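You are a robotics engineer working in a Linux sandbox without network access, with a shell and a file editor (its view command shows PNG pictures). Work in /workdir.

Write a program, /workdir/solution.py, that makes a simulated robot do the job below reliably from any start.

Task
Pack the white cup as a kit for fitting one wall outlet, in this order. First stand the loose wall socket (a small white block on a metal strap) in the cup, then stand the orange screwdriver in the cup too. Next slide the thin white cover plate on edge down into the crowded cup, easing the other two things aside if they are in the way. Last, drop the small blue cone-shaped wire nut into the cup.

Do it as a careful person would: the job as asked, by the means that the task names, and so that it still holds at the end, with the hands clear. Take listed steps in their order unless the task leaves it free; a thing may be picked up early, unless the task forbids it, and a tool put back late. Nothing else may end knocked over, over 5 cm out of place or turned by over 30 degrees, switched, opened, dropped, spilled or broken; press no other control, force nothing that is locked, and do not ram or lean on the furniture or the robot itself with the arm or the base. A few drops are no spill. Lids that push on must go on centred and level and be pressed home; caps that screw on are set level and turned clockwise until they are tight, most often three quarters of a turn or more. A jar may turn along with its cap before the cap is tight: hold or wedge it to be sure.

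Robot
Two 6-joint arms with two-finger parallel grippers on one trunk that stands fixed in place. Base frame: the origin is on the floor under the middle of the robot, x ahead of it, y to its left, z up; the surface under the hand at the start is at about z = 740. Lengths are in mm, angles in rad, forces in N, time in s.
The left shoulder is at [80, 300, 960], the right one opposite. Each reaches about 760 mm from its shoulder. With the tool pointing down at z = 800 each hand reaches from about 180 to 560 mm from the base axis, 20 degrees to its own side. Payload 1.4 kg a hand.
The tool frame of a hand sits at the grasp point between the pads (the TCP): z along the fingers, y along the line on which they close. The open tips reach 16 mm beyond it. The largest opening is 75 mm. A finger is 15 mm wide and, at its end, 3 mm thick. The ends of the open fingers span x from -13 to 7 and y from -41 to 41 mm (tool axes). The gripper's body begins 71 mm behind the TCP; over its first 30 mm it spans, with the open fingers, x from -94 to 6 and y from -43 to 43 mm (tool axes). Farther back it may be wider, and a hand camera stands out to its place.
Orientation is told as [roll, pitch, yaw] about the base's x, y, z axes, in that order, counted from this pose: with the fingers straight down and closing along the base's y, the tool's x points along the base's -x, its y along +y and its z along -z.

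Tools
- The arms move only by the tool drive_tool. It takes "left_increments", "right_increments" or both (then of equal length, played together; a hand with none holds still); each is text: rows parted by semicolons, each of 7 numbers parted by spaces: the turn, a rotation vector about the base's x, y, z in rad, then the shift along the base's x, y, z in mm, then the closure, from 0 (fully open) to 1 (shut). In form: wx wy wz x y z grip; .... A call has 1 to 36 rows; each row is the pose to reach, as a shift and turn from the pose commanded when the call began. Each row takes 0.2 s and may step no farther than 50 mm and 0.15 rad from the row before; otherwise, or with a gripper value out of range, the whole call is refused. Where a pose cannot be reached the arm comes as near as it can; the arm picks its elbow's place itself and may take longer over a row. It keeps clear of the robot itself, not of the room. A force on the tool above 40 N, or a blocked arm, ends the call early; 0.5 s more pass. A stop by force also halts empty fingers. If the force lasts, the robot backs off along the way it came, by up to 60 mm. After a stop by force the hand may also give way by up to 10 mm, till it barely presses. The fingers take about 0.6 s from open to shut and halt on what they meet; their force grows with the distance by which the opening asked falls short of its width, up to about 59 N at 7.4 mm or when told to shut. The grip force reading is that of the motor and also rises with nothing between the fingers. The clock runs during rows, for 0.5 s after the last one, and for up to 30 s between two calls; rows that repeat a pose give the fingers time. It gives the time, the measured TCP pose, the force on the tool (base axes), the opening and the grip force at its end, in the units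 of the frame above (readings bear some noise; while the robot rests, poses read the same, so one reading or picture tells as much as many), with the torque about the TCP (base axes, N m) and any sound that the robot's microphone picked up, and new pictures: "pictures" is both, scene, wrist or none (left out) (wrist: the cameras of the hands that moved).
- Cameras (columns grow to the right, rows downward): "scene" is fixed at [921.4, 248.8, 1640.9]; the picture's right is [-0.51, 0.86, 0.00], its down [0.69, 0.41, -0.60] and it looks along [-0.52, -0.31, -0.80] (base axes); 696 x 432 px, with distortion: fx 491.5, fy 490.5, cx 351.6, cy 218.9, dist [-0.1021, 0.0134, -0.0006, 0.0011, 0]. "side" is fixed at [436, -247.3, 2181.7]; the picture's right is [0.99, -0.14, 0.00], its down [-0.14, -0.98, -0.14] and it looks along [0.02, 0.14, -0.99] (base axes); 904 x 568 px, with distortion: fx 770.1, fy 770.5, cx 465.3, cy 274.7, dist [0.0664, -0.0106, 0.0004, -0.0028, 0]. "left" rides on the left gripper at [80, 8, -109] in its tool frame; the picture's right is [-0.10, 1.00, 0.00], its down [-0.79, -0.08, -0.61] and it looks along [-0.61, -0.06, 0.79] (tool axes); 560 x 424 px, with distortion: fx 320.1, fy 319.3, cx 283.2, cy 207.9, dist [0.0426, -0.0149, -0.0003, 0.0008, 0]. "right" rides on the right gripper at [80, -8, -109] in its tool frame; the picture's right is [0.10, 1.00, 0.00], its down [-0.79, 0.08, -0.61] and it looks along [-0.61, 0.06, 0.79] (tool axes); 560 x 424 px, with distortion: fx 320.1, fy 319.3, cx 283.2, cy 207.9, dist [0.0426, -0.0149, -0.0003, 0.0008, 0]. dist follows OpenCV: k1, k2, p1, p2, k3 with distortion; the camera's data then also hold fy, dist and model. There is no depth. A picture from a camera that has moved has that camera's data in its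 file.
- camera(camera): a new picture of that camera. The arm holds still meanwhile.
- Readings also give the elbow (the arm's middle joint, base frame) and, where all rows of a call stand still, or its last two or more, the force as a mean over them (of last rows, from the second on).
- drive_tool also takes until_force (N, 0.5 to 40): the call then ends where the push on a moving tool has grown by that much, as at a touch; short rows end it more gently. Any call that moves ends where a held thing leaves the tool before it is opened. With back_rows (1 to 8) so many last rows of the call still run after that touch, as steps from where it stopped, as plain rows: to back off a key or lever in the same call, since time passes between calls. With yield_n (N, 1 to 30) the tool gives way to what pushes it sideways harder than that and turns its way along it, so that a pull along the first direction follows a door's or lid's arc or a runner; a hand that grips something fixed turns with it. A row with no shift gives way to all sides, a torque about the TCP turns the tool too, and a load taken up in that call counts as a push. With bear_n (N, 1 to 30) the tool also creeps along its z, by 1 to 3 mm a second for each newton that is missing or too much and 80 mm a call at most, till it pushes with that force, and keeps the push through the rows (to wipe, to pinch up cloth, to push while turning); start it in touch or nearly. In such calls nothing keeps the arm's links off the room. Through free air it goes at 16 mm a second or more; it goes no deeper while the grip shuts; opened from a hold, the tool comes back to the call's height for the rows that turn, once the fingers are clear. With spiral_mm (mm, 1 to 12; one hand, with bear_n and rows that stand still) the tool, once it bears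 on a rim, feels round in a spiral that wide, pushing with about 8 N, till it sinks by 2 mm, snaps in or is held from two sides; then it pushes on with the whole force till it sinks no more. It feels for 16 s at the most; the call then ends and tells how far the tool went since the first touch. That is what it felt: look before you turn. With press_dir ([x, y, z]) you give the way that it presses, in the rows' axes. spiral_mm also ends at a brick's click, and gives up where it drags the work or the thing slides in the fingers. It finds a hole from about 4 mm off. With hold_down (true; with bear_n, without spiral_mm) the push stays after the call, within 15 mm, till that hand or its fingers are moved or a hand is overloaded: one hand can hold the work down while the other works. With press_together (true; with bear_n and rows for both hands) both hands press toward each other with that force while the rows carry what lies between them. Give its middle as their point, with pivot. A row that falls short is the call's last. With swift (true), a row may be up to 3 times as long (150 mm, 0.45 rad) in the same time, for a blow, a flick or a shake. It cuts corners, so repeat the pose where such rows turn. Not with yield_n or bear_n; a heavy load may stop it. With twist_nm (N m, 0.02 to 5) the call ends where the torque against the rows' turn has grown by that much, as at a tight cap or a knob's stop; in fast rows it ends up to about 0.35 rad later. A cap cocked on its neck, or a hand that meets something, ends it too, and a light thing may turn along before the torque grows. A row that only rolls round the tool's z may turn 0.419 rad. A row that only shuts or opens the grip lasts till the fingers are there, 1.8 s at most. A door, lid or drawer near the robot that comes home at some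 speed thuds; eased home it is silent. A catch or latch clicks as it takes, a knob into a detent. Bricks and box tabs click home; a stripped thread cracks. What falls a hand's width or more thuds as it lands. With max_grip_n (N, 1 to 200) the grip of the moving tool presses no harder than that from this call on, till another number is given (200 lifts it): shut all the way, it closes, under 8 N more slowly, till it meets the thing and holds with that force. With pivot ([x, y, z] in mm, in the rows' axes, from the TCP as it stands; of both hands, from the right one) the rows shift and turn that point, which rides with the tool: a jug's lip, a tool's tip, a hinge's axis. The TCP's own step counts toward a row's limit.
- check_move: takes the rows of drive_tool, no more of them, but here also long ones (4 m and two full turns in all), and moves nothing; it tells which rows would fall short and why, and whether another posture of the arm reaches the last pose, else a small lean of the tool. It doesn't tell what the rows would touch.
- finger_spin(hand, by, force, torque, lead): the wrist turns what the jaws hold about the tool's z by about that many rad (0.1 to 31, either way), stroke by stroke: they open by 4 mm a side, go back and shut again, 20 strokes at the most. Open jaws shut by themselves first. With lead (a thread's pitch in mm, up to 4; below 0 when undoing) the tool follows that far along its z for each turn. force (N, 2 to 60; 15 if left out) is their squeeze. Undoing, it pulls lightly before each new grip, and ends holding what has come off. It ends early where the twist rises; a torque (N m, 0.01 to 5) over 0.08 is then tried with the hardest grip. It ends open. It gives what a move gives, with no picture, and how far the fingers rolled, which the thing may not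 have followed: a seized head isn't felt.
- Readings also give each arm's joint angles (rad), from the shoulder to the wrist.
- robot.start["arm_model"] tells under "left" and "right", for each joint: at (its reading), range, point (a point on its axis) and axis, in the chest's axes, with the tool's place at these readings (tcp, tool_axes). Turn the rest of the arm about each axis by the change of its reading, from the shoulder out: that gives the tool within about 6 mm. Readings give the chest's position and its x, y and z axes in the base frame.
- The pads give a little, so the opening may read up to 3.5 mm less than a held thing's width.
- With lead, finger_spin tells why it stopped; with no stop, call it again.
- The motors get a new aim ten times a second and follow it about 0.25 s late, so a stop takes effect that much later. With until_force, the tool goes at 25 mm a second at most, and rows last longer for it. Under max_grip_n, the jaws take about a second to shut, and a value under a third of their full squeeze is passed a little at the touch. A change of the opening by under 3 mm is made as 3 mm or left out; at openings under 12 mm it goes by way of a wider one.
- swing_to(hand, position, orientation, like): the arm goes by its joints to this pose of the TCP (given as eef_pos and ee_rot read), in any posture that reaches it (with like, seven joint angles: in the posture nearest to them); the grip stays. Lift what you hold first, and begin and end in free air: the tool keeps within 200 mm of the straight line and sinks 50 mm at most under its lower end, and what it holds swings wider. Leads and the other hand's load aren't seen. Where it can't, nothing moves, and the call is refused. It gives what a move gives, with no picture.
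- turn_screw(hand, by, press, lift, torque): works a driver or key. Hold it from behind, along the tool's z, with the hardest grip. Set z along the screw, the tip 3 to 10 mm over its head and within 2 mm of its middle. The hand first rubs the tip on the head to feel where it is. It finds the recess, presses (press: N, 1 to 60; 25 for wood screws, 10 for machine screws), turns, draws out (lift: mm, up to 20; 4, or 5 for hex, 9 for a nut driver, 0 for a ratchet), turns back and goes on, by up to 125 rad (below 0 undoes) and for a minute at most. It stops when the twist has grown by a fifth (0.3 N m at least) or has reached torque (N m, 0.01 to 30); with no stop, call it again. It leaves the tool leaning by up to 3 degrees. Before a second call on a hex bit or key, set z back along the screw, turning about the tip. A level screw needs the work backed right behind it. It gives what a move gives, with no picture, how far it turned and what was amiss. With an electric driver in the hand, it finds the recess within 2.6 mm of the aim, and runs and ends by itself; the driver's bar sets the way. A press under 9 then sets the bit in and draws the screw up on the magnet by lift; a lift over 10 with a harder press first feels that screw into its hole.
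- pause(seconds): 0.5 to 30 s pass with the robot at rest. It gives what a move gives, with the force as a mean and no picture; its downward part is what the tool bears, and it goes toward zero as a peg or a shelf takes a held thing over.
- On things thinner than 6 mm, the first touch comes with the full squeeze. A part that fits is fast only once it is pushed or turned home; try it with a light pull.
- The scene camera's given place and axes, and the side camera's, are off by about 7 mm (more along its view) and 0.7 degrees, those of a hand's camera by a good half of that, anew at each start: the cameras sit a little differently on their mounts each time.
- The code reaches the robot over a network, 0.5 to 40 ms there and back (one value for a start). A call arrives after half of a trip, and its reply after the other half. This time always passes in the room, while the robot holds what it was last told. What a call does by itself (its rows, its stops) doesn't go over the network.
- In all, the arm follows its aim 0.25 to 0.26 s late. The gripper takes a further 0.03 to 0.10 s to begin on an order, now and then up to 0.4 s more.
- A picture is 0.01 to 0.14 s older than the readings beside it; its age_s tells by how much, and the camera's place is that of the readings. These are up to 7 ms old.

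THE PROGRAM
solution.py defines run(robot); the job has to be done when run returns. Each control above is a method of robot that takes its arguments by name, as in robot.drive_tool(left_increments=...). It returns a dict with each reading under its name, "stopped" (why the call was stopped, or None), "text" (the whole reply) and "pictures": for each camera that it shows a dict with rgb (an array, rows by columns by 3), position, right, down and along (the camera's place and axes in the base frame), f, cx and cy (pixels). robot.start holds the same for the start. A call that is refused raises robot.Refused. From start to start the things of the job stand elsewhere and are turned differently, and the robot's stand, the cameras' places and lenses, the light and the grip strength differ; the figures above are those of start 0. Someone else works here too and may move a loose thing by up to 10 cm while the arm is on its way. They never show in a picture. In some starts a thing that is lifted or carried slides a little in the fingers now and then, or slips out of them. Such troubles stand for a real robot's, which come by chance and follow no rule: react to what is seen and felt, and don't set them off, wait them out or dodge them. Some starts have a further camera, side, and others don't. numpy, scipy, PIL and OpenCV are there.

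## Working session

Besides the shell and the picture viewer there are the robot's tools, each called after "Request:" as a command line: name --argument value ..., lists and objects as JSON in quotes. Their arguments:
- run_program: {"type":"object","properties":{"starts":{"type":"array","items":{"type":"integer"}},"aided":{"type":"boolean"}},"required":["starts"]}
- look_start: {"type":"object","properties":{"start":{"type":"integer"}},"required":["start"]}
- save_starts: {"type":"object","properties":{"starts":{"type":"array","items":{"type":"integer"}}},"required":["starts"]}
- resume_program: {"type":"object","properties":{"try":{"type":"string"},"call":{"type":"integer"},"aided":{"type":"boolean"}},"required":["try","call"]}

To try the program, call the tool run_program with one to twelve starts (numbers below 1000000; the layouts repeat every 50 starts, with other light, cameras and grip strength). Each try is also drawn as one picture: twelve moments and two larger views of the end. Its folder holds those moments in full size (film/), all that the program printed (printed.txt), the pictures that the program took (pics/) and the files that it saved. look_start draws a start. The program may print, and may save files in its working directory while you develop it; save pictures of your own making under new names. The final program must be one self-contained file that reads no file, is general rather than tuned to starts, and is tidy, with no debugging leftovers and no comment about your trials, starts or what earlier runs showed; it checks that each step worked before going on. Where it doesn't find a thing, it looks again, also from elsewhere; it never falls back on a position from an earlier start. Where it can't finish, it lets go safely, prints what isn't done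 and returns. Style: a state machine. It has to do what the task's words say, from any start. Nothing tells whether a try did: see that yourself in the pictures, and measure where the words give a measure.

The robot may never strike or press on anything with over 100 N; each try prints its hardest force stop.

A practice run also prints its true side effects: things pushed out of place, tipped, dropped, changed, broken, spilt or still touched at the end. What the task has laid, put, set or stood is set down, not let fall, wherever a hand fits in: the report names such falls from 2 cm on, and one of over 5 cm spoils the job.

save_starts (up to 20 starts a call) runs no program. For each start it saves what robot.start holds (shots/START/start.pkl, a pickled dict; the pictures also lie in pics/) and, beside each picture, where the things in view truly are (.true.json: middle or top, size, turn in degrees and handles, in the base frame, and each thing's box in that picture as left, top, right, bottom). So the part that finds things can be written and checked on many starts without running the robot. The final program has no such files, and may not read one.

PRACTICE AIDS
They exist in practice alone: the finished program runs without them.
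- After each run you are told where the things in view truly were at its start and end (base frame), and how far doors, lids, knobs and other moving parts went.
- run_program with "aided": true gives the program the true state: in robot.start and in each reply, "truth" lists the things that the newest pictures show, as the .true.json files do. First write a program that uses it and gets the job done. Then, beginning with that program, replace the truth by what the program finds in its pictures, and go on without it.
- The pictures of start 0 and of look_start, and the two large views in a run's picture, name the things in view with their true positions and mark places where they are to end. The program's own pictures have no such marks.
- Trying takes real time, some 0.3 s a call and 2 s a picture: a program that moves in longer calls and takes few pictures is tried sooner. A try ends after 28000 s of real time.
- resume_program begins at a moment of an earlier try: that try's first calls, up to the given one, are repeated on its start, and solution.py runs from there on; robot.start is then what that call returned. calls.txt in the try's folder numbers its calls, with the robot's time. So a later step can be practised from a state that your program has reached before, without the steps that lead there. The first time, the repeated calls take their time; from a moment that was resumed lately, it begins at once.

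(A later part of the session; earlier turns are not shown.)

```bash
cd /workdir; mkdir -p dev; cat > dev/summ.py <<'E'
import pickle,json,glob,sys,os
import numpy as np
for s in sorted(int(x) for x in os.listdir('shots')):
    st=pickle.load(open(f'shots/{s}/start.pkl','rb'))
    T={}
    for f in glob.glob(f'shots/{s}/pics/*.true.json'):
        for t in json.load(open(f))['things']:
            T[(t['name'],tuple(t.get('centre',t.get('top'))))]=t
    print('---',s,list(st['pictures']),st['pictures']['scene']['position'],st['pictures']['scene']['rgb'].shape,st['left_eef_pos'],st['right_eef_pos'],st['chest position'])
    for (n,c),t in sorted(T.items()):
        if 'moves' in t: continue
        if n=='wire nut' and t['foot_top_z'][0]>741.5 and len(sys.argv)<2: continue
        print('   ',n,c,t.get('size'),t.get('yaw'),t.get('tilt'),t.get('foot_top_z'))
E
python3 dev/summ.py | head -250
```

```text
--- 0 ['scene', 'right', 'left', 'side'] [ 921.4  248.8 1640.9] (432, 696, 3) [396.6, 301.5, 885.2] [393.2, -299.2, 884.1] [0.1, 0.2, 960.1]
    cross screwdriver (498.0, -368.0, 755.0) [204.0, 34.0, 31.0] 60.0 0 [740.0, 771.0]
    electrical box (630.0, -580.0, 775.0) [58.0, 95.0, 70.0] -40.0 0 [740.0, 810.0]
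    flagging tape (510.0, -208.0, 755.0) [100.0, 100.0, 30.0] -90.0 0 [740.0, 770.0]
    laser level (630.0, -400.0, 787.0) [120.0, 70.0, 95.0] -75.0 0 [740.0, 835.0]
    outlet cover plate (466.0, -64.0, 743.0) [70.0, 114.0, 6.0] -87.0 0 [740.0, 746.0]
    stud finder (470.0, -580.0, 756.0) [150.0, 64.0, 32.0] 70.0 0 [740.0, 772.0]
    unfitted wall receptacle (534.0, 245.0, 752.0) [33.0, 104.0, 25.0] 89.0 0 [740.0, 765.0]
    wash cup (685.0, -1.0, 744.0) [55.0, 55.0] -170.0 None None
    wire nut (539.0, 88.0, 752.0) [20.0, 15.0, 25.0] -148.0 0 [740.0, 765.0]
--- 1 ['scene', 'right', 'left', 'side'] [ 800.2  657.8 1643.9] (432, 696, 3) [276.7, 578.0, 888.6] [396.5, -299.9, 884.4] [-0.1, -0.1, 959.9]
    cross screwdriver (479.0, -243.0, 755.0) [204.0, 34.0, 31.0] -73.0 0 [740.0, 771.0]
    electrical box (630.0, -580.0, 775.0) [58.0, 95.0, 70.0] -40.0 0 [740.0, 810.0]
    flagging tape (510.0, -60.0, 755.0) [100.0, 100.0, 30.0] -90.0 0 [740.0, 770.0]
    laser level (630.0, -400.0, 787.0) [120.0, 70.0, 95.0] -75.0 0 [740.0, 835.0]
    nine-volt battery (700.0, 550.0, 748.0) [46.0, 26.0, 17.0] -77.0 0 [740.0, 757.0]
    outlet cover plate (398.0, 94.0, 743.0) [70.0, 114.0, 6.0] -116.0 0 [740.0, 746.0]
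    stud finder (470.0, -580.0, 756.0) [150.0, 64.0, 32.0] 70.0 0 [740.0, 772.0]
    unfitted wall receptacle (572.0, 374.0, 752.0) [33.0, 104.0, 25.0] -114.0 0 [740.0, 765.0]
    wash cup (617.0, 90.0, 744.0) [55.0, 55.0] 139.0 None None
    wire nut (375.0, 205.0, 752.0) [20.0, 15.0, 25.0] 46.0 0 [740.0, 765.0]
--- 2 ['scene', 'right', 'left', 'side'] [ 873.8  233.1 1600.8] (432, 696, 3) [397.3, 302.7, 885.5] [397.3, -301.0, 884.8] [0.2, -0.0, 960.1]
    brush cup (612.0, 130.0, 795.0) [90.0, 88.0, 110.0] 167.0 0 [740.0, 850.0]
    cross screwdriver (392.0, -214.0, 755.0) [204.0, 34.0, 31.0] 161.0 0 [740.0, 771.0]
    electrical box (580.0, -530.0, 775.0) [58.0, 95.0, 70.0] -40.0 0 [740.0, 810.0]
    flagging tape (460.0, -45.0, 755.0) [100.0, 100.0, 30.0] -90.0 0 [740.0, 770.0]
    laser level (580.0, -350.0, 787.0) [120.0, 70.0, 95.0] -75.0 0 [740.0, 835.0]
    outlet cover plate (397.0, 82.0, 743.0) [70.0, 114.0, 6.0] -108.0 0 [740.0, 746.0]
    stud finder (420.0, -530.0, 756.0) [150.0, 64.0, 32.0] 70.0 0 [740.0, 772.0]
    unfitted wall receptacle (488.0, 303.0, 752.0) [33.0, 104.0, 25.0] -125.0 0 [740.0, 765.0]
    wash cup (612.0, 130.0, 744.0) [55.0, 55.0] 167.0 None None
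    wire nut (469.0, 193.0, 752.0) [20.0, 15.0, 25.0] 18.0 0 [740.0, 765.0]
--- 3 ['scene', 'right', 'left', 'side'] [1126.5  260.2 1478.6] (432, 696, 3) [254.3, 599.3, 886.7] [398.9, -297.2, 884.9] [0.2, -0.0, 959.8]
    cross screwdriver (402.0, -210.0, 755.0) [204.0, 34.0, 31.0] 152.0 0 [740.0, 771.0]
    electrical box (580.0, -530.0, 775.0) [58.0, 95.0, 70.0] -40.0 0 [740.0, 810.0]
    flagging tape (460.0, -7.0, 755.0) [100.0, 100.0, 30.0] -90.0 0 [740.0, 770.0]
    laser level (580.0, -350.0, 787.0) [120.0, 70.0, 95.0] -75.0 0 [740.0, 835.0]
    nine-volt battery (650.0, 600.0, 748.0) [46.0, 26.0, 17.0] -77.0 0 [740.0, 757.0]
    outlet cover plate (376.0, 163.0, 743.0) [70.0, 114.0, 6.0] -119.0 0 [740.0, 746.0]
    stud finder (420.0, -530.0, 756.0) [150.0, 64.0, 32.0] 70.0 0 [740.0, 772.0]
    unfitted wall receptacle (539.0, 317.0, 752.0) [33.0, 104.0, 25.0] 72.0 0 [740.0, 765.0]
    wash cup (559.0, 162.0, 744.0) [55.0, 55.0] 48.0 None None
    wire nut (357.0, 253.0, 752.0) [20.0, 15.0, 25.0] 148.0 0 [740.0, 765.0]
--- 4 ['scene', 'right', 'left', 'side'] [1160.1  485.3 1655.9] (432, 696, 3) [397.9, 300.3, 885.3] [397.9, -303.3, 884.2] [-0.1, -0.1, 959.9]
    brush cup (448.0, 171.0, 795.0) [90.0, 88.0, 110.0] -66.0 0 [740.0, 850.0]
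    cross screwdriver (348.0, -294.0, 755.0) [204.0, 34.0, 31.0] 24.0 0 [740.0, 771.0]
    flagging tape (410.0, -58.0, 755.0) [100.0, 100.0, 30.0] -90.0 0 [740.0, 770.0]
    laser level (530.0, -450.0, 787.0) [120.0, 70.0, 95.0] -75.0 0 [740.0, 835.0]
    outlet cover plate (289.0, 11.0, 743.0) [70.0, 114.0, 6.0] 172.0 0 [740.0, 746.0]
    unfitted wall receptacle (424.0, 350.0, 752.0) [33.0, 104.0, 25.0] -94.0 0 [740.0, 765.0]
    wash cup (448.0, 171.0, 744.0) [55.0, 55.0] -66.0 None None
    wire nut (398.0, 301.0, 752.0) [20.0, 15.0, 25.0] 50.0 0 [740.0, 765.0]
--- 5 ['scene', 'right', 'left', 'side'] [-172.4 -612.5 1947.1] (432, 696, 3) [398.3, 299.5, 885.5] [396.5, -303.0, 884.7] [-0.2, 0.2, 960.0]
    brush cup (580.0, 70.0, 795.0) [90.0, 88.0, 110.0] -165.0 0 [740.0, 850.0]
    cross screwdriver (448.0, -369.0, 755.0) [204.0, 34.0, 31.0] 77.0 0 [740.0, 771.0]
    flagging tape (460.0, -190.0, 755.0) [100.0, 100.0, 30.0] -90.0 0 [740.0, 770.0]
    laser level (580.0, -400.0, 787.0) [120.0, 70.0, 95.0] -75.0 0 [740.0, 835.0]
    outlet cover plate (366.0, 3.0, 743.0) [70.0, 114.0, 6.0] -63.0 0 [740.0, 746.0]
    stud finder (420.0, -580.0, 756.0) [150.0, 64.0, 32.0] 70.0 0 [740.0, 772.0]
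    unfitted wall receptacle (514.0, 179.0, 752.0) [33.0, 104.0, 25.0] -67.0 0 [740.0, 765.0]
    wash cup (580.0, 70.0, 744.0) [55.0, 55.0] -165.0 None None
    wire nut (457.0, 17.0, 752.0) [20.0, 15.0, 25.0] 71.0 0 [740.0, 765.0]
--- 6 ['scene', 'right', 'left', 'side'] [1008.8  347.8 1566.4] (432, 696, 3) [398.1, 299.2, 885.1] [397.1, -302.1, 884.4] [0.0, 0.0, 960.0]
    brush cup (536.0, 234.0, 795.0) [90.0, 88.0, 110.0] 60.0 0 [740.0, 850.0]
    cross screwdriver (517.0, -177.0, 755.0) [204.0, 34.0, 31.0] -113.0 0 [740.0, 771.0]
    flagging tape (460.0, 36.0, 755.0) [100.0, 100.0, 30.0] -90.0 0 [740.0, 770.0]
    laser level (580.0, -400.0, 787.0) [120.0, 70.0, 95.0] -75.0 0 [740.0, 835.0]
    outlet cover plate (370.0, 183.0, 743.0) [70.0, 114.0, 6.0] -147.0 0 [740.0, 746.0]
    stud finder (420.0, -580.0, 756.0) [150.0, 64.0, 32.0] 70.0 0 [740.0, 772.0]
    unfitted wall receptacle (495.0, 473.0, 752.0) [33.0, 104.0, 25.0] -60.0 0 [740.0, 765.0]
    wash cup (536.0, 234.0, 744.0) [55.0, 55.0] 60.0 None None
    wire nut (372.0, 381.0, 752.0) [20.0, 15.0, 25.0] -89.0 0 [740.0, 765.0]
--- 7 ['scene', 'right', 'left', 'side'] [1048.1  342.  1491.7] (432, 696, 3) [397.3, 298.8, 893.9] [396.2, -302.4, 884.6] [-0.1, -0.1, 960.3]
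    brush cup (645.0, 90.0, 795.0) [90.0, 88.0, 110.0] -157.0 0 [740.0, 850.0]
    cross screwdriver (481.0, -330.0, 755.0) [204.0, 34.0, 31.0] 91.0 0 [740.0, 771.0]
    flagging tape (490.0, -140.0, 755.0) [100.0, 100.0, 30.0] -90.0 0 [740.0, 770.0]
    laser level (580.0, -400.0, 787.0) [120.0, 70.0, 95.0] -75.0 0 [740.0, 835.0]
    outlet cover plate (482.0, 47.0, 743.0) [70.0, 114.0, 6.0] -14.0 0 [740.0, 746.0]
    stud finder (420.0, -580.0, 756.0) [150.0, 64.0, 32.0] 70.0 0 [740.0, 772.0]
    unfitted wall receptacle (435.0, 319.0, 752.0) [33.0, 104.0, 25.0] 30.0 0 [740.0, 765.0]
    wash cup (645.0, 90.0, 744.0) [55.0, 55.0] -157.0 None None
    wire nut (322.0, 178.0, 752.0) [20.0, 15.0, 25.0] -52.0 0 [740.0, 765.0]
--- 8 ['scene', 'right', 'left', 'side'] [1174.1  248.3 1411.9] (432, 696, 3) [277.2, 576.4, 889.3] [393.6, -302.6, 884.7] [-0.0, -0.1, 960.1]
    brush cup (591.0, 68.0, 795.0) [90.0, 88.0, 110.0] -147.0 0 [740.0, 850.0]
    cross screwdriver (401.0, -158.0, 755.0) [204.0, 34.0, 31.0] 107.0 0 [740.0, 771.0]
    electrical box (630.0, -580.0, 775.0) [58.0, 95.0, 70.0] -40.0 0 [740.0, 810.0]
    flagging tape (510.0, -79.0, 755.0) [100.0, 100.0, 30.0] -90.0 0 [740.0, 770.0]
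    laser level (630.0, -400.0, 787.0) [120.0, 70.0, 95.0] -75.0 0 [740.0, 835.0]
    nine-volt battery (700.0, 550.0, 748.0) [46.0, 26.0, 17.0] -77.0 0 [740.0, 757.0]
    outlet cover plate (445.0, 66.0, 743.0) [70.0, 114.0, 6.0] 117.0 0 [740.0, 746.0]
    stud finder (470.0, -580.0, 756.0) [150.0, 64.0, 32.0] 70.0 0 [740.0, 772.0]
    unfitted wall receptacle (512.0, 386.0, 752.0) [33.0, 104.0, 25.0] -175.0 0 [740.0, 765.0]
    wash cup (591.0, 68.0, 744.0) [55.0, 55.0] -147.0 None None
    wire nut (586.0, 206.0, 752.0) [20.0, 15.0, 25.0] -25.0 0 [740.0, 765.0]
--- 9 ['scene', 'right', 'left', 'side'] [1174.8  328.5 1871.1] (432, 696, 3) [398.2, 297.1, 885.1] [397.2, -303.0, 884.6] [-0.1, -0.0, 960.0]
    brush cup (608.0, 188.0, 795.0) [90.0, 88.0, 110.0] -154.0 0 [740.0, 850.0]
    cross screwdriver (350.0, -265.0, 755.0) [204.0, 34.0, 31.0] 135.0 0 [740.0, 771.0]
    electrical box (530.0, -530.0, 775.0) [58.0, 95.0, 70.0] -40.0 0 [740.0, 810.0]
    flagging tape (410.0, 18.0, 755.0) [100.0, 100.0, 30.0] -90.0 0 [740.0, 770.0]
    laser level (530.0, -350.0, 787.0) [120.0, 70.0, 95.0] -75.0 0 [740.0, 835.0]
    outlet cover plate (302.0, 151.0, 743.0) [70.0, 114.0, 6.0] -61.0 0 [740.0, 746.0]
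    stud finder (370.0, -530.0, 756.0) [150.0, 64.0, 32.0] 70.0 0 [740.0, 772.0]
    unfitted wall receptacle (297.0, 400.0, 752.0) [33.0, 104.0, 25.0] 48.0 0 [740.0, 765.0]
    wash cup (608.0, 188.0, 744.0) [55.0, 55.0] -154.0 None None
    wire nut (512.0, 258.0, 752.0) [20.0, 15.0, 25.0] -108.0 0 [740.0, 765.0]
--- 10 ['scene', 'right', 'left', 'side'] [1395.1  204.2 1686.6] (432, 696, 3) [397.6, 298.9, 885.3] [397.5, -301.0, 884.7] [0.0, 0.1, 960.1]
    brush cup (578.0, 115.0, 795.0) [90.0, 88.0, 110.0] 142.0 0 [740.0, 850.0]
    cross screwdriver (396.0, -301.0, 755.0) [204.0, 34.0, 31.0] 30.0 0 [740.0, 771.0]
    flagging tape (460.0, -101.0, 755.0) [100.0, 100.0, 30.0] -90.0 0 [740.0, 770.0]
    laser level (580.0, -400.0, 787.0) [120.0, 70.0, 95.0] -75.0 0 [740.0, 835.0]
    outlet cover plate (390.0, 41.0, 743.0) [70.0, 114.0, 6.0] 79.0 0 [740.0, 746.0]
    stud finder (420.0, -580.0, 756.0) [150.0, 64.0, 32.0] 70.0 0 [740.0, 772.0]
    unfitted wall receptacle (490.0, 397.0, 752.0) [33.0, 104.0, 25.0] -1.0 0 [740.0, 765.0]
    wash cup (578.0, 115.0, 744.0) [55.0, 55.0] 142.0 None None
    wire nut (541.0, 232.0, 752.0) [20.0, 15.0, 25.0] -101.0 0 [740.0, 765.0]
--- 11 ['scene', 'right', 'left', 'side'] [ 644.1  512.1 1711.2] (432, 696, 3) [397.7, 299.7, 885.5] [397.0, -299.7, 884.4] [-0.0, -0.1, 959.8]
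    brush cup (653.0, 136.0, 795.0) [90.0, 88.0, 110.0] 118.0 0 [740.0, 850.0]
    cross screwdriver (378.0, -304.0, 755.0) [204.0, 34.0, 31.0] -50.0 0 [740.0, 771.0]
    electrical box (580.0, -530.0, 775.0) [58.0, 95.0, 70.0] -40.0 0 [740.0, 810.0]
    flagging tape (460.0, -34.0, 755.0) [100.0, 100.0, 30.0] -90.0 0 [740.0, 770.0]
    laser level (580.0, -350.0, 787.0) [120.0, 70.0, 95.0] -75.0 0 [740.0, 835.0]
    outlet cover plate (357.0, 64.0, 743.0) [70.0, 114.0, 6.0] -90.0 0 [740.0, 746.0]
    stud finder (420.0, -530.0, 756.0) [150.0, 64.0, 32.0] 70.0 0 [740.0, 772.0]
    unfitted wall receptacle (460.0, 399.0, 752.0) [33.0, 104.0, 25.0] -172.0 0 [740.0, 765.0]
    wash cup (653.0, 136.0, 744.0) [55.0, 55.0] 118.0 None None
    wire nut (319.0, 318.0, 752.0) [20.0, 15.0, 25.0] 135.0 0 [740.0, 765.0]
--- 12 ['scene', 'right', 'left', 'side'] [1105.6  836.8 1665.8] (432, 696, 3) [397.6, 302.1, 885.7] [396.9, -299.7, 884.2] [0.1, -0.1, 959.9]
    brush cup (635.0, 239.0, 795.0) [90.0, 88.0, 110.0] 39.0 0 [740.0, 850.0]
    cross screwdriver (458.0, -288.0, 755.0) [204.0, 34.0, 31.0] 4.0 0 [740.0, 771.0]
    electrical box (630.0, -530.0, 775.0) [58.0, 95.0, 70.0] -40.0 0 [740.0, 810.0]
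    flagging tape (510.0, -31.0, 755.0) [100.0, 100.0, 30.0] -90.0 0 [740.0, 770.0]
    laser level (630.0, -350.0, 787.0) [120.0, 70.0, 95.0] -75.0 0 [740.0, 835.0]
    outlet cover plate (477.0, 138.0, 743.0) [70.0, 114.0, 6.0] -173.0 0 [740.0, 746.0]
    stud finder (470.0, -530.0, 756.0) [150.0, 64.0, 32.0] 70.0 0 [740.0, 772.0]
    unfitted wall receptacle (374.0, 423.0, 752.0) [33.0, 104.0, 25.0] 158.0 0 [740.0, 765.0]
    wash cup (635.0, 239.0, 744.0) [55.0, 55.0] 39.0 None None
    wire nut (455.0, 318.0, 752.0) [20.0, 15.0, 25.0] 22.0 0 [740.0, 765.0]
--- 13 ['scene', 'right', 'left', 'side'] [ 783.6 -211.7 1684.5] (432, 696, 3) [188.7, 627.6, 883.0] [397.9, -303.2, 884.6] [0.1, 0.0, 960.0]
    brush cup (476.0, 349.0, 795.0) [90.0, 88.0, 110.0] 10.0 0 [740.0, 850.0]
    cross screwdriver (321.0, -116.0, 755.0) [204.0, 34.0, 31.0] 82.0 0 [740.0, 771.0]
    electrical box (530.0, -530.0, 775.0) [58.0, 95.0, 70.0] -40.0 0 [740.0, 810.0]
    flagging tape (410.0, 67.0, 755.0) [100.0, 100.0, 30.0] -90.0 0 [740.0, 770.0]
    laser level (530.0, -350.0, 787.0) [120.0, 70.0, 95.0] -75.0 0 [740.0, 835.0]
    nine-volt battery (600.0, 600.0, 748.0) [46.0, 26.0, 17.0] -77.0 0 [740.0, 757.0]
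    outlet cover plate (331.0, 221.0, 743.0) [70.0, 114.0, 6.0] -38.0 0 [740.0, 746.0]
    stud finder (370.0, -530.0, 756.0) [150.0, 64.0, 32.0] 70.0 0 [740.0, 772.0]
    unfitted wall receptacle (391.0, 567.0, 752.0) [33.0, 104.0, 25.0] 35.0 0 [740.0, 765.0]
    wash cup (476.0, 349.0, 744.0) [55.0, 55.0] 10.0 None None
    water jug (805.0, -159.0, 869.0) [165.0, 140.0, 258.0] -60.0 0 [740.0, 998.0]
    wire nut (441.0, 256.0, 752.0) [20.0, 15.0, 25.0] -122.0 0 [740.0, 765.0]
--- 14 ['scene', 'right', 'left', 'side'] [ 628.6  668.4 1520.9] (432, 696, 3) [397.7, 298.1, 884.9] [396.3, -300.3, 884.3] [-0.0, -0.0, 959.8]
    brush cup (653.0, 162.0, 795.0) [90.0, 88.0, 110.0] -63.0 0 [740.0, 850.0]
    cross screwdriver (488.0, -232.0, 755.0) [204.0, 34.0, 31.0] 69.0 0 [740.0, 771.0]
    electrical box (630.0, -530.0, 775.0) [58.0, 95.0, 70.0] -40.0 0 [740.0, 810.0]
    flagging tape (510.0, -27.0, 755.0) [100.0, 100.0, 30.0] -90.0 0 [740.0, 770.0]
    laser level (630.0, -350.0, 787.0) [120.0, 70.0, 95.0] -75.0 0 [740.0, 835.0]
    outlet cover plate (510.0, 114.0, 743.0) [70.0, 114.0, 6.0] 174.0 0 [740.0, 746.0]
    stud finder (470.0, -530.0, 756.0) [150.0, 64.0, 32.0] 70.0 0 [740.0, 772.0]
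    unfitted wall receptacle (413.0, 332.0, 752.0) [33.0, 104.0, 25.0] -113.0 0 [740.0, 765.0]
    wash cup (653.0, 162.0, 744.0) [55.0, 55.0] -63.0 None None
    wire nut (499.0, 387.0, 752.0) [20.0, 15.0, 25.0] 149.0 0 [740.0, 765.0]
--- 15 ['scene', 'right', 'left', 'side'] [ 920.4  581.2 1545.6] (432, 696, 3) [397.3, 297.2, 885.8] [397.2, -296.9, 884.6] [-0.1, 0.1, 959.9]
    brush cup (601.0, 232.0, 795.0) [90.0, 88.0, 110.0] -56.0 0 [740.0, 850.0]
    cross screwdriver (453.0, -271.0, 755.0) [204.0, 34.0, 31.0] -66.0 0 [740.0, 771.0]
    flagging tape (510.0, 0.0, 755.0) [100.0, 100.0, 30.0] -90.0 0 [740.0, 770.0]
    laser level (630.0, -450.0, 787.0) [120.0, 70.0, 95.0] -75.0 0 [740.0, 835.0]
    outlet cover plate (421.0, 221.0, 743.0) [70.0, 114.0, 6.0] -44.0 0 [740.0, 746.0]
    stud finder (470.0, -630.0, 756.0) [150.0, 64.0, 32.0] 70.0 0 [740.0, 772.0]
    unfitted wall receptacle (423.0, 449.0, 752.0) [33.0, 104.0, 25.0] -8.0 0 [740.0, 765.0]
    wash cup (601.0, 232.0, 744.0) [55.0, 55.0] -56.0 None None
    wire nut (379.0, 329.0, 752.0) [20.0, 15.0, 25.0] 17.0 0 [740.0, 765.0]
--- 16 ['scene', 'right', 'left', 'side'] [1437.3  478.2 1719.7] (432, 696, 3) [189.6, 627.5, 883.2] [398.7, -300.4, 884.8] [0.1, -0.1, 959.9]
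    cross screwdriver (507.0, -173.0, 755.0) [204.0, 34.0, 31.0] -83.0 0 [740.0, 771.0]
    electrical box (630.0, -530.0, 775.0) [58.0, 95.0, 70.0] -40.0 0 [740.0, 810.0]
    flagging tape (510.0, 57.0, 755.0) [100.0, 100.0, 30.0] -90.0 0 [740.0, 770.0]
    laser level (630.0, -350.0, 787.0) [120.0, 70.0, 95.0] -75.0 0 [740.0, 835.0]
    outlet cover plate (451.0, 280.0, 743.0) [70.0, 114.0, 6.0] -10.0 0 [740.0, 746.0]
    stud finder (470.0, -530.0, 756.0) [150.0, 64.0, 32.0] 70.0 0 [740.0, 772.0]
    unfitted wall receptacle (424.0, 437.0, 752.0) [33.0, 104.0, 25.0] -28.0 0 [740.0, 765.0]
    wash cup (602.0, 354.0, 744.0) [55.0, 55.0] -77.0 None None
    wire nut (502.0, 403.0, 752.0) [20.0, 15.0, 25.0] -130.0 0 [740.0, 765.0]
--- 17 ['scene', 'right', 'left', 'side'] [ 821.7  380.7 1471.6] (432, 696, 3) [399.3, 302.9, 884.1] [396.9, -299.6, 883.4] [-0.0, 0.1, 959.7]
    brush cup (485.0, -8.0, 795.0) [90.0, 88.0, 110.0] 118.0 0 [740.0, 850.0]
    cross screwdriver (345.0, -298.0, 755.0) [204.0, 34.0, 31.0] 97.0 0 [740.0, 771.0]
    electrical box (530.0, -580.0, 775.0) [58.0, 95.0, 70.0] -40.0 0 [740.0, 810.0]
    flagging tape (475.0, -140.0, 755.0) [100.0, 100.0, 30.0] -90.0 0 [740.0, 770.0]
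    laser level (530.0, -400.0, 787.0) [120.0, 70.0, 95.0] -75.0 0 [740.0, 835.0]
    outlet cover plate (315.0, 95.0, 743.0) [70.0, 114.0, 6.0] 76.0 0 [740.0, 746.0]
    parts tray (660.0, 390.0, 754.0) [200.0, 150.0, 28.0] -90.0 0 [740.0, 768.0]
    stud finder (370.0, -580.0, 756.0) [150.0, 64.0, 32.0] 70.0 0 [740.0, 772.0]
    unfitted wall receptacle (450.0, 227.0, 752.0) [33.0, 104.0, 25.0] 65.0 0 [740.0, 765.0]
    wash cup (485.0, -8.0, 744.0) [55.0, 55.0] 118.0 None None
    wire nut (466.0, 106.0, 752.0) [20.0, 15.0, 25.0] 54.0 0 [740.0, 765.0]
--- 18 ['scene', 'right', 'left', 'side'] [ 880.7 -513.9 1482.3] (432, 696, 3) [397.4, 297.6, 885.0] [397.1, -299.7, 884.3] [-0.2, -0.1, 960.0]
    brush cup (538.0, 46.0, 795.0) [90.0, 88.0, 110.0] -159.0 0 [740.0, 850.0]
    cross screwdriver (348.0, -326.0, 755.0) [204.0, 34.0, 31.0] 117.0 0 [740.0, 771.0]
    electrical box (580.0, -530.0, 775.0) [58.0, 95.0, 70.0] -40.0 0 [740.0, 810.0]
    flagging tape (460.0, -142.0, 755.0) [100.0, 100.0, 30.0] -90.0 0 [740.0, 770.0]
    laser level (580.0, -350.0, 787.0) [120.0, 70.0, 95.0] -75.0 0 [740.0, 835.0]
    outlet cover plate (401.0, 50.0, 743.0) [70.0, 114.0, 6.0] 28.0 0 [740.0, 746.0]
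    stud finder (420.0, -530.0, 756.0) [150.0, 64.0, 32.0] 70.0 0 [740.0, 772.0]
    unfitted wall receptacle (443.0, 379.0, 752.0) [33.0, 104.0, 25.0] 101.0 0 [740.0, 765.0]
    wash cup (538.0, 46.0, 744.0) [55.0, 55.0] -159.0 None None
    wire nut (373.0, 208.0, 752.0) [20.0, 15.0, 25.0] -84.0 0 [740.0, 765.0]
--- 19 ['scene', 'right', 'left', 'side'] [1057.9  368.2 1426.5] (432, 696, 3) [399.0, 298.8, 885.5] [397.0, -300.5, 884.7] [-0.0, 0.0, 959.9]
    brush cup (670.0, 54.0, 795.0) [90.0, 88.0, 110.0] -70.0 0 [740.0, 850.0]
    cross screwdriver (392.0, -251.0, 755.0) [204.0, 34.0, 31.0] -92.0 0 [740.0, 771.0]
    flagging tape (560.0, -190.0, 755.0) [100.0, 100.0, 30.0] -90.0 0 [740.0, 770.0]
    laser level (630.0, -450.0, 787.0) [120.0, 70.0, 95.0] -75.0 0 [740.0, 835.0]
    outlet cover plate (486.0, -61.0, 743.0) [70.0, 114.0, 6.0] -101.0 0 [740.0, 746.0]
    stud finder (470.0, -630.0, 756.0) [150.0, 64.0, 32.0] 70.0 0 [740.0, 772.0]
    unfitted wall receptacle (472.0, 331.0, 752.0) [33.0, 104.0, 25.0] 167.0 0 [740.0, 765.0]
    wash cup (670.0, 54.0, 744.0) [55.0, 55.0] -70.0 None None
    wire nut (534.0, 35.0, 752.0) [20.0, 15.0, 25.0] 47.0 0 [740.0, 765.0]
--- 20 ['scene', 'right', 'left', 'side'] [ 878.3  382.1 1671.4] (432, 696, 3) [398.1, 300.3, 885.7] [398.5, -303.0, 884.7] [-0.1, -0.0, 959.9]
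    brush cup (625.0, 133.0, 795.0) [90.0, 88.0, 110.0] 21.0 0 [740.0, 850.0]
    cross screwdriver (402.0, -66.0, 755.0) [204.0, 34.0, 31.0] -7.0 0 [740.0, 771.0]
    flagging tape (460.0, 46.0, 755.0) [100.0, 100.0, 30.0] -90.0 0 [740.0, 770.0]
    laser level (580.0, -400.0, 787.0) [120.0, 70.0, 95.0] -75.0 0 [740.0, 835.0]
    outlet cover plate (477.0, 211.0, 743.0) [70.0, 114.0, 6.0] 109.0 0 [740.0, 746.0]
    stud finder (420.0, -580.0, 756.0) [150.0, 64.0, 32.0] 70.0 0 [740.0, 772.0]
    unfitted wall receptacle (430.0, 485.0, 752.0) [33.0, 104.0, 25.0] 97.0 0 [740.0, 765.0]
    wash cup (625.0, 133.0, 744.0) [55.0, 55.0] 21.0 None None
    wire nut (462.0, 365.0, 752.0) [20.0, 15.0, 25.0] 17.0 0 [740.0, 765.0]
--- 21 ['scene', 'right', 'left', 'side'] [1297.6 -407.4 1609.8] (432, 696, 3) [398.9, 302.9, 885.3] [398.2, -301.3, 884.5] [-0.2, 0.2, 959.9]
    cross screwdriver (356.0, -317.0, 755.0) [204.0, 34.0, 31.0] -23.0 0 [740.0, 771.0]
    flagging tape (453.0, -140.0, 755.0) [100.0, 100.0, 30.0] -90.0 0 [740.0, 770.0]
    laser level (530.0, -400.0, 787.0) [120.0, 70.0, 95.0] -75.0 0 [740.0, 835.0]
    outlet cover plate (382.0, 40.0, 743.0) [70.0, 114.0, 6.0] -46.0 0 [740.0, 746.0]
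    parts tray (660.0, 390.0, 754.0) [200.0, 150.0, 28.0] -90.0 0 [740.0, 768.0]
    stud finder (370.0, -580.0, 756.0) [150.0, 64.0, 32.0] 70.0 0 [740.0, 772.0]
    unfitted wall receptacle (400.0, 292.0, 752.0) [33.0, 104.0, 25.0] 1.0 0 [740.0, 765.0]
    wash cup (578.0, -8.0, 744.0) [55.0, 55.0] -100.0 None None
    wire nut (284.0, 181.0, 752.0) [20.0, 15.0, 25.0] -169.0 0 [740.0, 765.0]
--- 22 ['scene', 'right', 'left', 'side'] [ 990.3  255.5 1437.5] (432, 696, 3) [394.2, 300.4, 890.7] [398.4, -299.7, 885.1] [0.1, 0.1, 959.9]
    brush cup (530.0, 104.0, 795.0) [90.0, 88.0, 110.0] -5.0 0 [740.0, 850.0]
    cross screwdriver (399.0, -299.0, 755.0) [204.0, 34.0, 31.0] 137.0 0 [740.0, 771.0]
    flagging tape (460.0, -94.0, 755.0) [100.0, 100.0, 30.0] -90.0 0 [740.0, 770.0]
    laser level (580.0, -400.0, 787.0) [120.0, 70.0, 95.0] -75.0 0 [740.0, 835.0]
    outlet cover plate (420.0, 133.0, 743.0) [70.0, 114.0, 6.0] -2.0 0 [740.0, 746.0]
    stud finder (420.0, -580.0, 756.0) [150.0, 64.0, 32.0] 70.0 0 [740.0, 772.0]
    unfitted wall receptacle (363.0, 234.0, 752.0) [33.0, 104.0, 25.0] -97.0 0 [740.0, 765.0]
    wash cup (530.0, 104.0, 744.0) [55.0, 55.0] -5.0 None None
    wire nut (545.0, 185.0, 752.0) [20.0, 15.0, 25.0] -107.0 0 [740.0, 765.0]
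--- 23 ['scene', 'right', 'left', 'side'] [  82.   777.5 1432.8] (432, 696, 3) [397.3, 299.9, 884.9] [397.0, -302.9, 884.3] [-0.1, 0.0, 960.0]
    brush cup (534.0, 83.0, 795.0) [90.0, 88.0, 110.0] -123.0 0 [740.0, 850.0]
    cross screwdriver (376.0, -110.0, 755.0) [204.0, 34.0, 31.0] 12.0 0 [740.0, 771.0]
    flagging tape (410.0, 38.0, 755.0) [100.0, 100.0, 30.0] -90.0 0 [740.0, 770.0]
    laser level (530.0, -400.0, 787.0) [120.0, 70.0, 95.0] -75.0 0 [740.0, 835.0]
    outlet cover plate (295.0, 262.0, 743.0) [70.0, 114.0, 6.0] 24.0 0 [740.0, 746.0]Traceback (most recent call last):
  File "/workdir/dev/summ.py", line 13, in <module>
    print('   ',n,c,t.get('size'),t.get('yaw'),t.get('tilt'),t.get('foot_top_z'))
    ~~~~~^^^^^^^^^^^^^^^^^^^^^^^^^^^^^^^^^^^^^^^^^^^^^^^^^^^^^^^^^^^^^^^^^^^^^^^^
BrokenPipeError: [Errno 32] Broken pipe
```

```bash
cd /workdir; cat > dev/mont.py <<'E'
import sys,cv2,numpy as np
def mont(files,cols,out,scale=1.0,labels=None):
    ims=[cv2.imread(f) if isinstance(f,str) else f for f in files]
    h=max(i.shape[0] for i in ims);w=max(i.shape[1] for i in ims)
    rows=(len(ims)+cols-1)//cols
    M=np.zeros((rows*h,cols*w,3),np.uint8)
    for k,i in enumerate(ims):
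        r,c=divmod(k,cols);M[r*h:r*h+i.shape[0],c*w:c*w+i.shape[1]]=i
        if labels is not None: cv2.putText(M,str(labels[k]),(c*w+5,r*h+22),0,0.7,(0,255,255),2)
    if scale!=1: M=cv2.resize(M,None,fx=scale,fy=scale,interpolation=cv2.INTER_AREA if scale<1 else cv2.INTER_CUBIC)
    cv2.imwrite(out,M)
if __name__=='__main__':
    fs=sys.argv[4:]
    mont(fs,int(sys.argv[1]),sys.argv[3],float(sys.argv[2]),[f.split('/')[-1][:-4] for f in fs])
E
python3 -c "
import sys;sys.path.insert(0,'dev')
from mont import *
S=list(range(1,10))
mont([f'shots/{s}/pics/000_scene.png' for s in S],3,'dev/m1.png',0.95,S)
S=list(range(1,7))
mont([f'shots/{s}/pics/000_side.png' for s in S],3,'dev/m2.png',0.73,S)
"; python3 - <<'E'
import pickle,json,glob,os,numpy as np
for s in range(40):
    st=pickle.load(open(f'/workdir/shots/{s}/start.pkl','rb'))
    T={}
    for f in glob.glob(f'/workdir/shots/{s}/pics/*.true.json'):
        for t in json.load(open(f))['things']:
            if t['name']=='wire nut' and t['foot_top_z'][0]>741.5: continue
            T[t['name']]=t
    def g(n):
        t=T.get(n)
        if not t: return '%16s'%'-'
        c=t.get('centre',t.get('top'));return '%4d %4d y%4d t%d'%(c[0],c[1],t['yaw'],t.get('tilt',0))
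    print('%2d'%s,'side' in st['pictures'],'|'.join(g(n) for n in ['wash cup','unfitted wall receptacle','cross screwdriver','outlet cover plate','wire nut']),np.round(st['pictures']['scene']['position']).astype(int),np.round(st['pictures']['side']['position']).astype(int),T['outlet cover plate']['foot_top_z'][0])
E
```

```text
 0 True  685   -1 y-170 t0| 534  245 y  89 t0| 498 -368 y  60 t0| 466  -64 y -87 t0| 539   88 y-148 t0 [ 921  249 1641] [ 436 -247 2182] 740.0
 1 True  617   90 y 139 t0| 572  374 y-114 t0| 479 -243 y -73 t0| 398   94 y-116 t0| 375  205 y  46 t0 [ 800  658 1644] [ 607  131 2252] 740.0
 2 True  612  130 y 167 t0| 488  303 y-125 t0| 392 -214 y 161 t0| 397   82 y-108 t0| 469  193 y  18 t0 [ 874  233 1601] [ 379 -291 1723] 740.0
 3 True  559  162 y  48 t0| 539  317 y  72 t0| 402 -210 y 152 t0| 376  163 y-119 t0| 357  253 y 148 t0 [1126  260 1479] [ 345   41 1880] 740.0
 4 True  448  171 y -66 t0| 424  350 y -94 t0| 348 -294 y  24 t0| 289   11 y 172 t0| 398  301 y  50 t0 [1160  485 1656] [  96   64 1824] 740.0
 5 True  580   70 y-165 t0| 514  179 y -67 t0| 448 -369 y  77 t0| 366    3 y -63 t0| 457   17 y  71 t0 [-172 -612 1947] [ 362 -424 2154] 740.0
 6 True  536  234 y  60 t0| 495  473 y -60 t0| 517 -177 y-113 t0| 370  183 y-147 t0| 372  381 y -89 t0 [1009  348 1566] [ 331  218 2227] 740.0
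 7 True  645   90 y-157 t0| 435  319 y  30 t0| 481 -330 y  91 t0| 482   47 y -14 t0| 322  178 y -52 t0 [1048  342 1492] [ 702 -268 1779] 740.0
 8 True  591   68 y-147 t0| 512  386 y-175 t0| 401 -158 y 107 t0| 445   66 y 117 t0| 586  206 y -25 t0 [1174  248 1412] [ 509  -16 1848] 740.0
 9 True  608  188 y-154 t0| 297  400 y  48 t0| 350 -265 y 135 t0| 302  151 y -61 t0| 512  258 y-108 t0 [1175  328 1871] [ 363 -195 2196] 740.0
10 True  578  115 y 142 t0| 490  397 y  -1 t0| 396 -301 y  30 t0| 390   41 y  79 t0| 541  232 y-101 t0 [1395  204 1687] [ 415  209 2209] 740.0
11 True  653  136 y 118 t0| 460  399 y-172 t0| 378 -304 y -50 t0| 357   64 y -90 t0| 319  318 y 135 t0 [ 644  512 1711] [ 619   96 2215] 740.0
12 True  635  239 y  39 t0| 374  423 y 158 t0| 458 -288 y   4 t0| 477  138 y-173 t0| 455  318 y  22 t0 [1106  837 1666] [ 395 -114 1861] 740.0
13 True  476  349 y  10 t0| 391  567 y  35 t0| 321 -116 y  82 t0| 331  221 y -38 t0| 441  256 y-122 t0 [ 784 -212 1684] [ 168  105 1891] 740.0
14 True  653  162 y -63 t0| 413  332 y-113 t0| 488 -232 y  69 t0| 510  114 y 174 t0| 499  387 y 149 t0 [ 629  668 1521] [ 486 -203 1797] 740.0
15 True  601  232 y -56 t0| 423  449 y  -8 t0| 453 -271 y -66 t0| 421  221 y -44 t0| 379  329 y  17 t0 [ 920  581 1546] [ 488  -42 2234] 740.0
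16 True  602  354 y -77 t0| 424  437 y -28 t0| 507 -173 y -83 t0| 451  280 y -10 t0| 502  403 y-130 t0 [1437  478 1720] [ 367   97 1922] 740.0
17 True  485   -8 y 118 t0| 450  227 y  65 t0| 345 -298 y  97 t0| 315   95 y  76 t0| 466  106 y  54 t0 [ 822  381 1472] [ 309   46 1807] 740.0
18 True  538   46 y-159 t0| 443  379 y 101 t0| 348 -326 y 117 t0| 401   50 y  28 t0| 373  208 y -84 t0 [ 881 -514 1482] [ 330  358 2161] 740.0
19 True  670   54 y -70 t0| 472  331 y 167 t0| 392 -251 y -92 t0| 486  -61 y-101 t0| 534   35 y  47 t0 [1058  368 1426] [ 706  -85 1769] 740.0
20 True  625  133 y  21 t0| 430  485 y  97 t0| 402  -66 y  -7 t0| 477  211 y 109 t0| 462  365 y  17 t0 [ 878  382 1671] [ 336  380 2173] 740.0
21 True  578   -8 y-100 t0| 400  292 y   1 t0| 356 -317 y -23 t0| 382   40 y -46 t0| 284  181 y-169 t0 [1298 -407 1610] [ 276  -54 1819] 740.0
22 True  530  104 y  -5 t0| 363  234 y -97 t0| 399 -299 y 137 t0| 420  133 y  -2 t0| 545  185 y-107 t0 [ 990  256 1438] [  24  -26 2130] 740.0
23 True  534   83 y-123 t0| 340  413 y  -2 t0| 376 -110 y  12 t0| 295  262 y  24 t0| 444  380 y-128 t0 [  82  778 1433] [ 401  239 2173] 740.0
24 True  647   60 y  11 t0| 562  230 y  44 t0| 411 -227 y  89 t0| 458   35 y -81 t0| 391  300 y -80 t0 [ 862 -208 1625] [ 294 -136 2118] 740.0
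25 True  528  103 y 119 t0| 377  227 y -40 t0| 372 -338 y-136 t0| 344  -67 y -11 t0| 435   47 y  87 t0 [1266 -113 1741] [ 331  230 1781] 740.0
26 True  674  -34 y 158 t0| 450  314 y 120 t0| 421 -300 y-138 t0| 419  -84 y 177 t0| 428  121 y -19 t0 [1010  303 1526] [ 376  -38 1821] 740.0
27 True                -| 339   69 y-109 t0| 393 -353 y-168 t0| 356  -87 y  -6 t0| 387  165 y 116 t0 [1031  319 1378] [ 224  157 1780] 740.0
28 True                -| 423  373 y -72 t0| 423 -229 y-110 t0| 405  220 y -10 t0| 328  322 y -89 t0 [ 799  598 1470] [ 140 -131 1782] 740.0
29 True  567   57 y  61 t0| 496  353 y -69 t0| 332 -272 y  -1 t0| 382   34 y-118 t0| 477  127 y 179 t0 [ 895   37 1646] [ 509  465 2106] 740.0
30 True  602  161 y -93 t0| 423  382 y  38 t0| 332 -136 y -99 t0| 345   65 y 168 t0| 424  163 y 159 t0 [1022 -213 1436] [ 305  370 2131] 740.0
31 True  569  266 y-170 t0| 351  385 y-120 t0| 425 -211 y   3 t0| 365  181 y -69 t0| 433  321 y 122 t0 [ 919 -444 1396] [ 193 -123 2152] 740.0
32 True  609  -64 y 119 t0| 539  176 y 105 t0| 377 -342 y -29 t0| 391   -4 y  97 t0| 518   42 y  65 t0 [ 743 -790 1843] [ 270   36 2157] 740.0
33 True  672   43 y-107 t0| 628  365 y 151 t0| 532 -282 y 170 t0| 500   16 y  43 t0| 489  192 y  41 t0 [ 175  606 1716] [ 744   65 1868] 740.0
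34 True  537  219 y-179 t0| 520  511 y-112 t0| 348 -230 y  89 t0| 342  150 y  16 t0| 415  295 y 144 t0 [1056  379 1568] [ 248  157 1925] 740.0
35 True  491  100 y-133 t0| 459  255 y -31 t0| 444 -241 y  93 t0| 452  -10 y -90 t0| 623  181 y  80 t0 [ 877  322 1552] [ 140   99 1730] 740.0
36 True  482  147 y 179 t0| 482  450 y 130 t0| 338  -37 y-109 t0| 356  124 y -79 t0| 372  216 y 110 t0 [ 892  607 1515] [ 475 -102 1828] 740.0
37 True  509  117 y -87 t0| 410  219 y  93 t0| 486 -282 y   8 t0| 332  -20 y  96 t0| 354  155 y -62 t0 [ 840  166 1667] [ 268  253 2166] 740.0
38 True  562  122 y -63 t0| 411  223 y -90 t0| 318 -368 y -88 t0| 359   50 y  15 t0| 434  116 y 145 t0 [ 929 -501 1946] [ 518  -18 1813] 740.0
39 True  550   84 y 106 t0| 386  219 y  -6 t0| 320 -304 y  48 t0| 339  -78 y  -2 t0| 445  180 y-151 t0 [ 863  188 1568] [ 136   32 1782] 740.0
```

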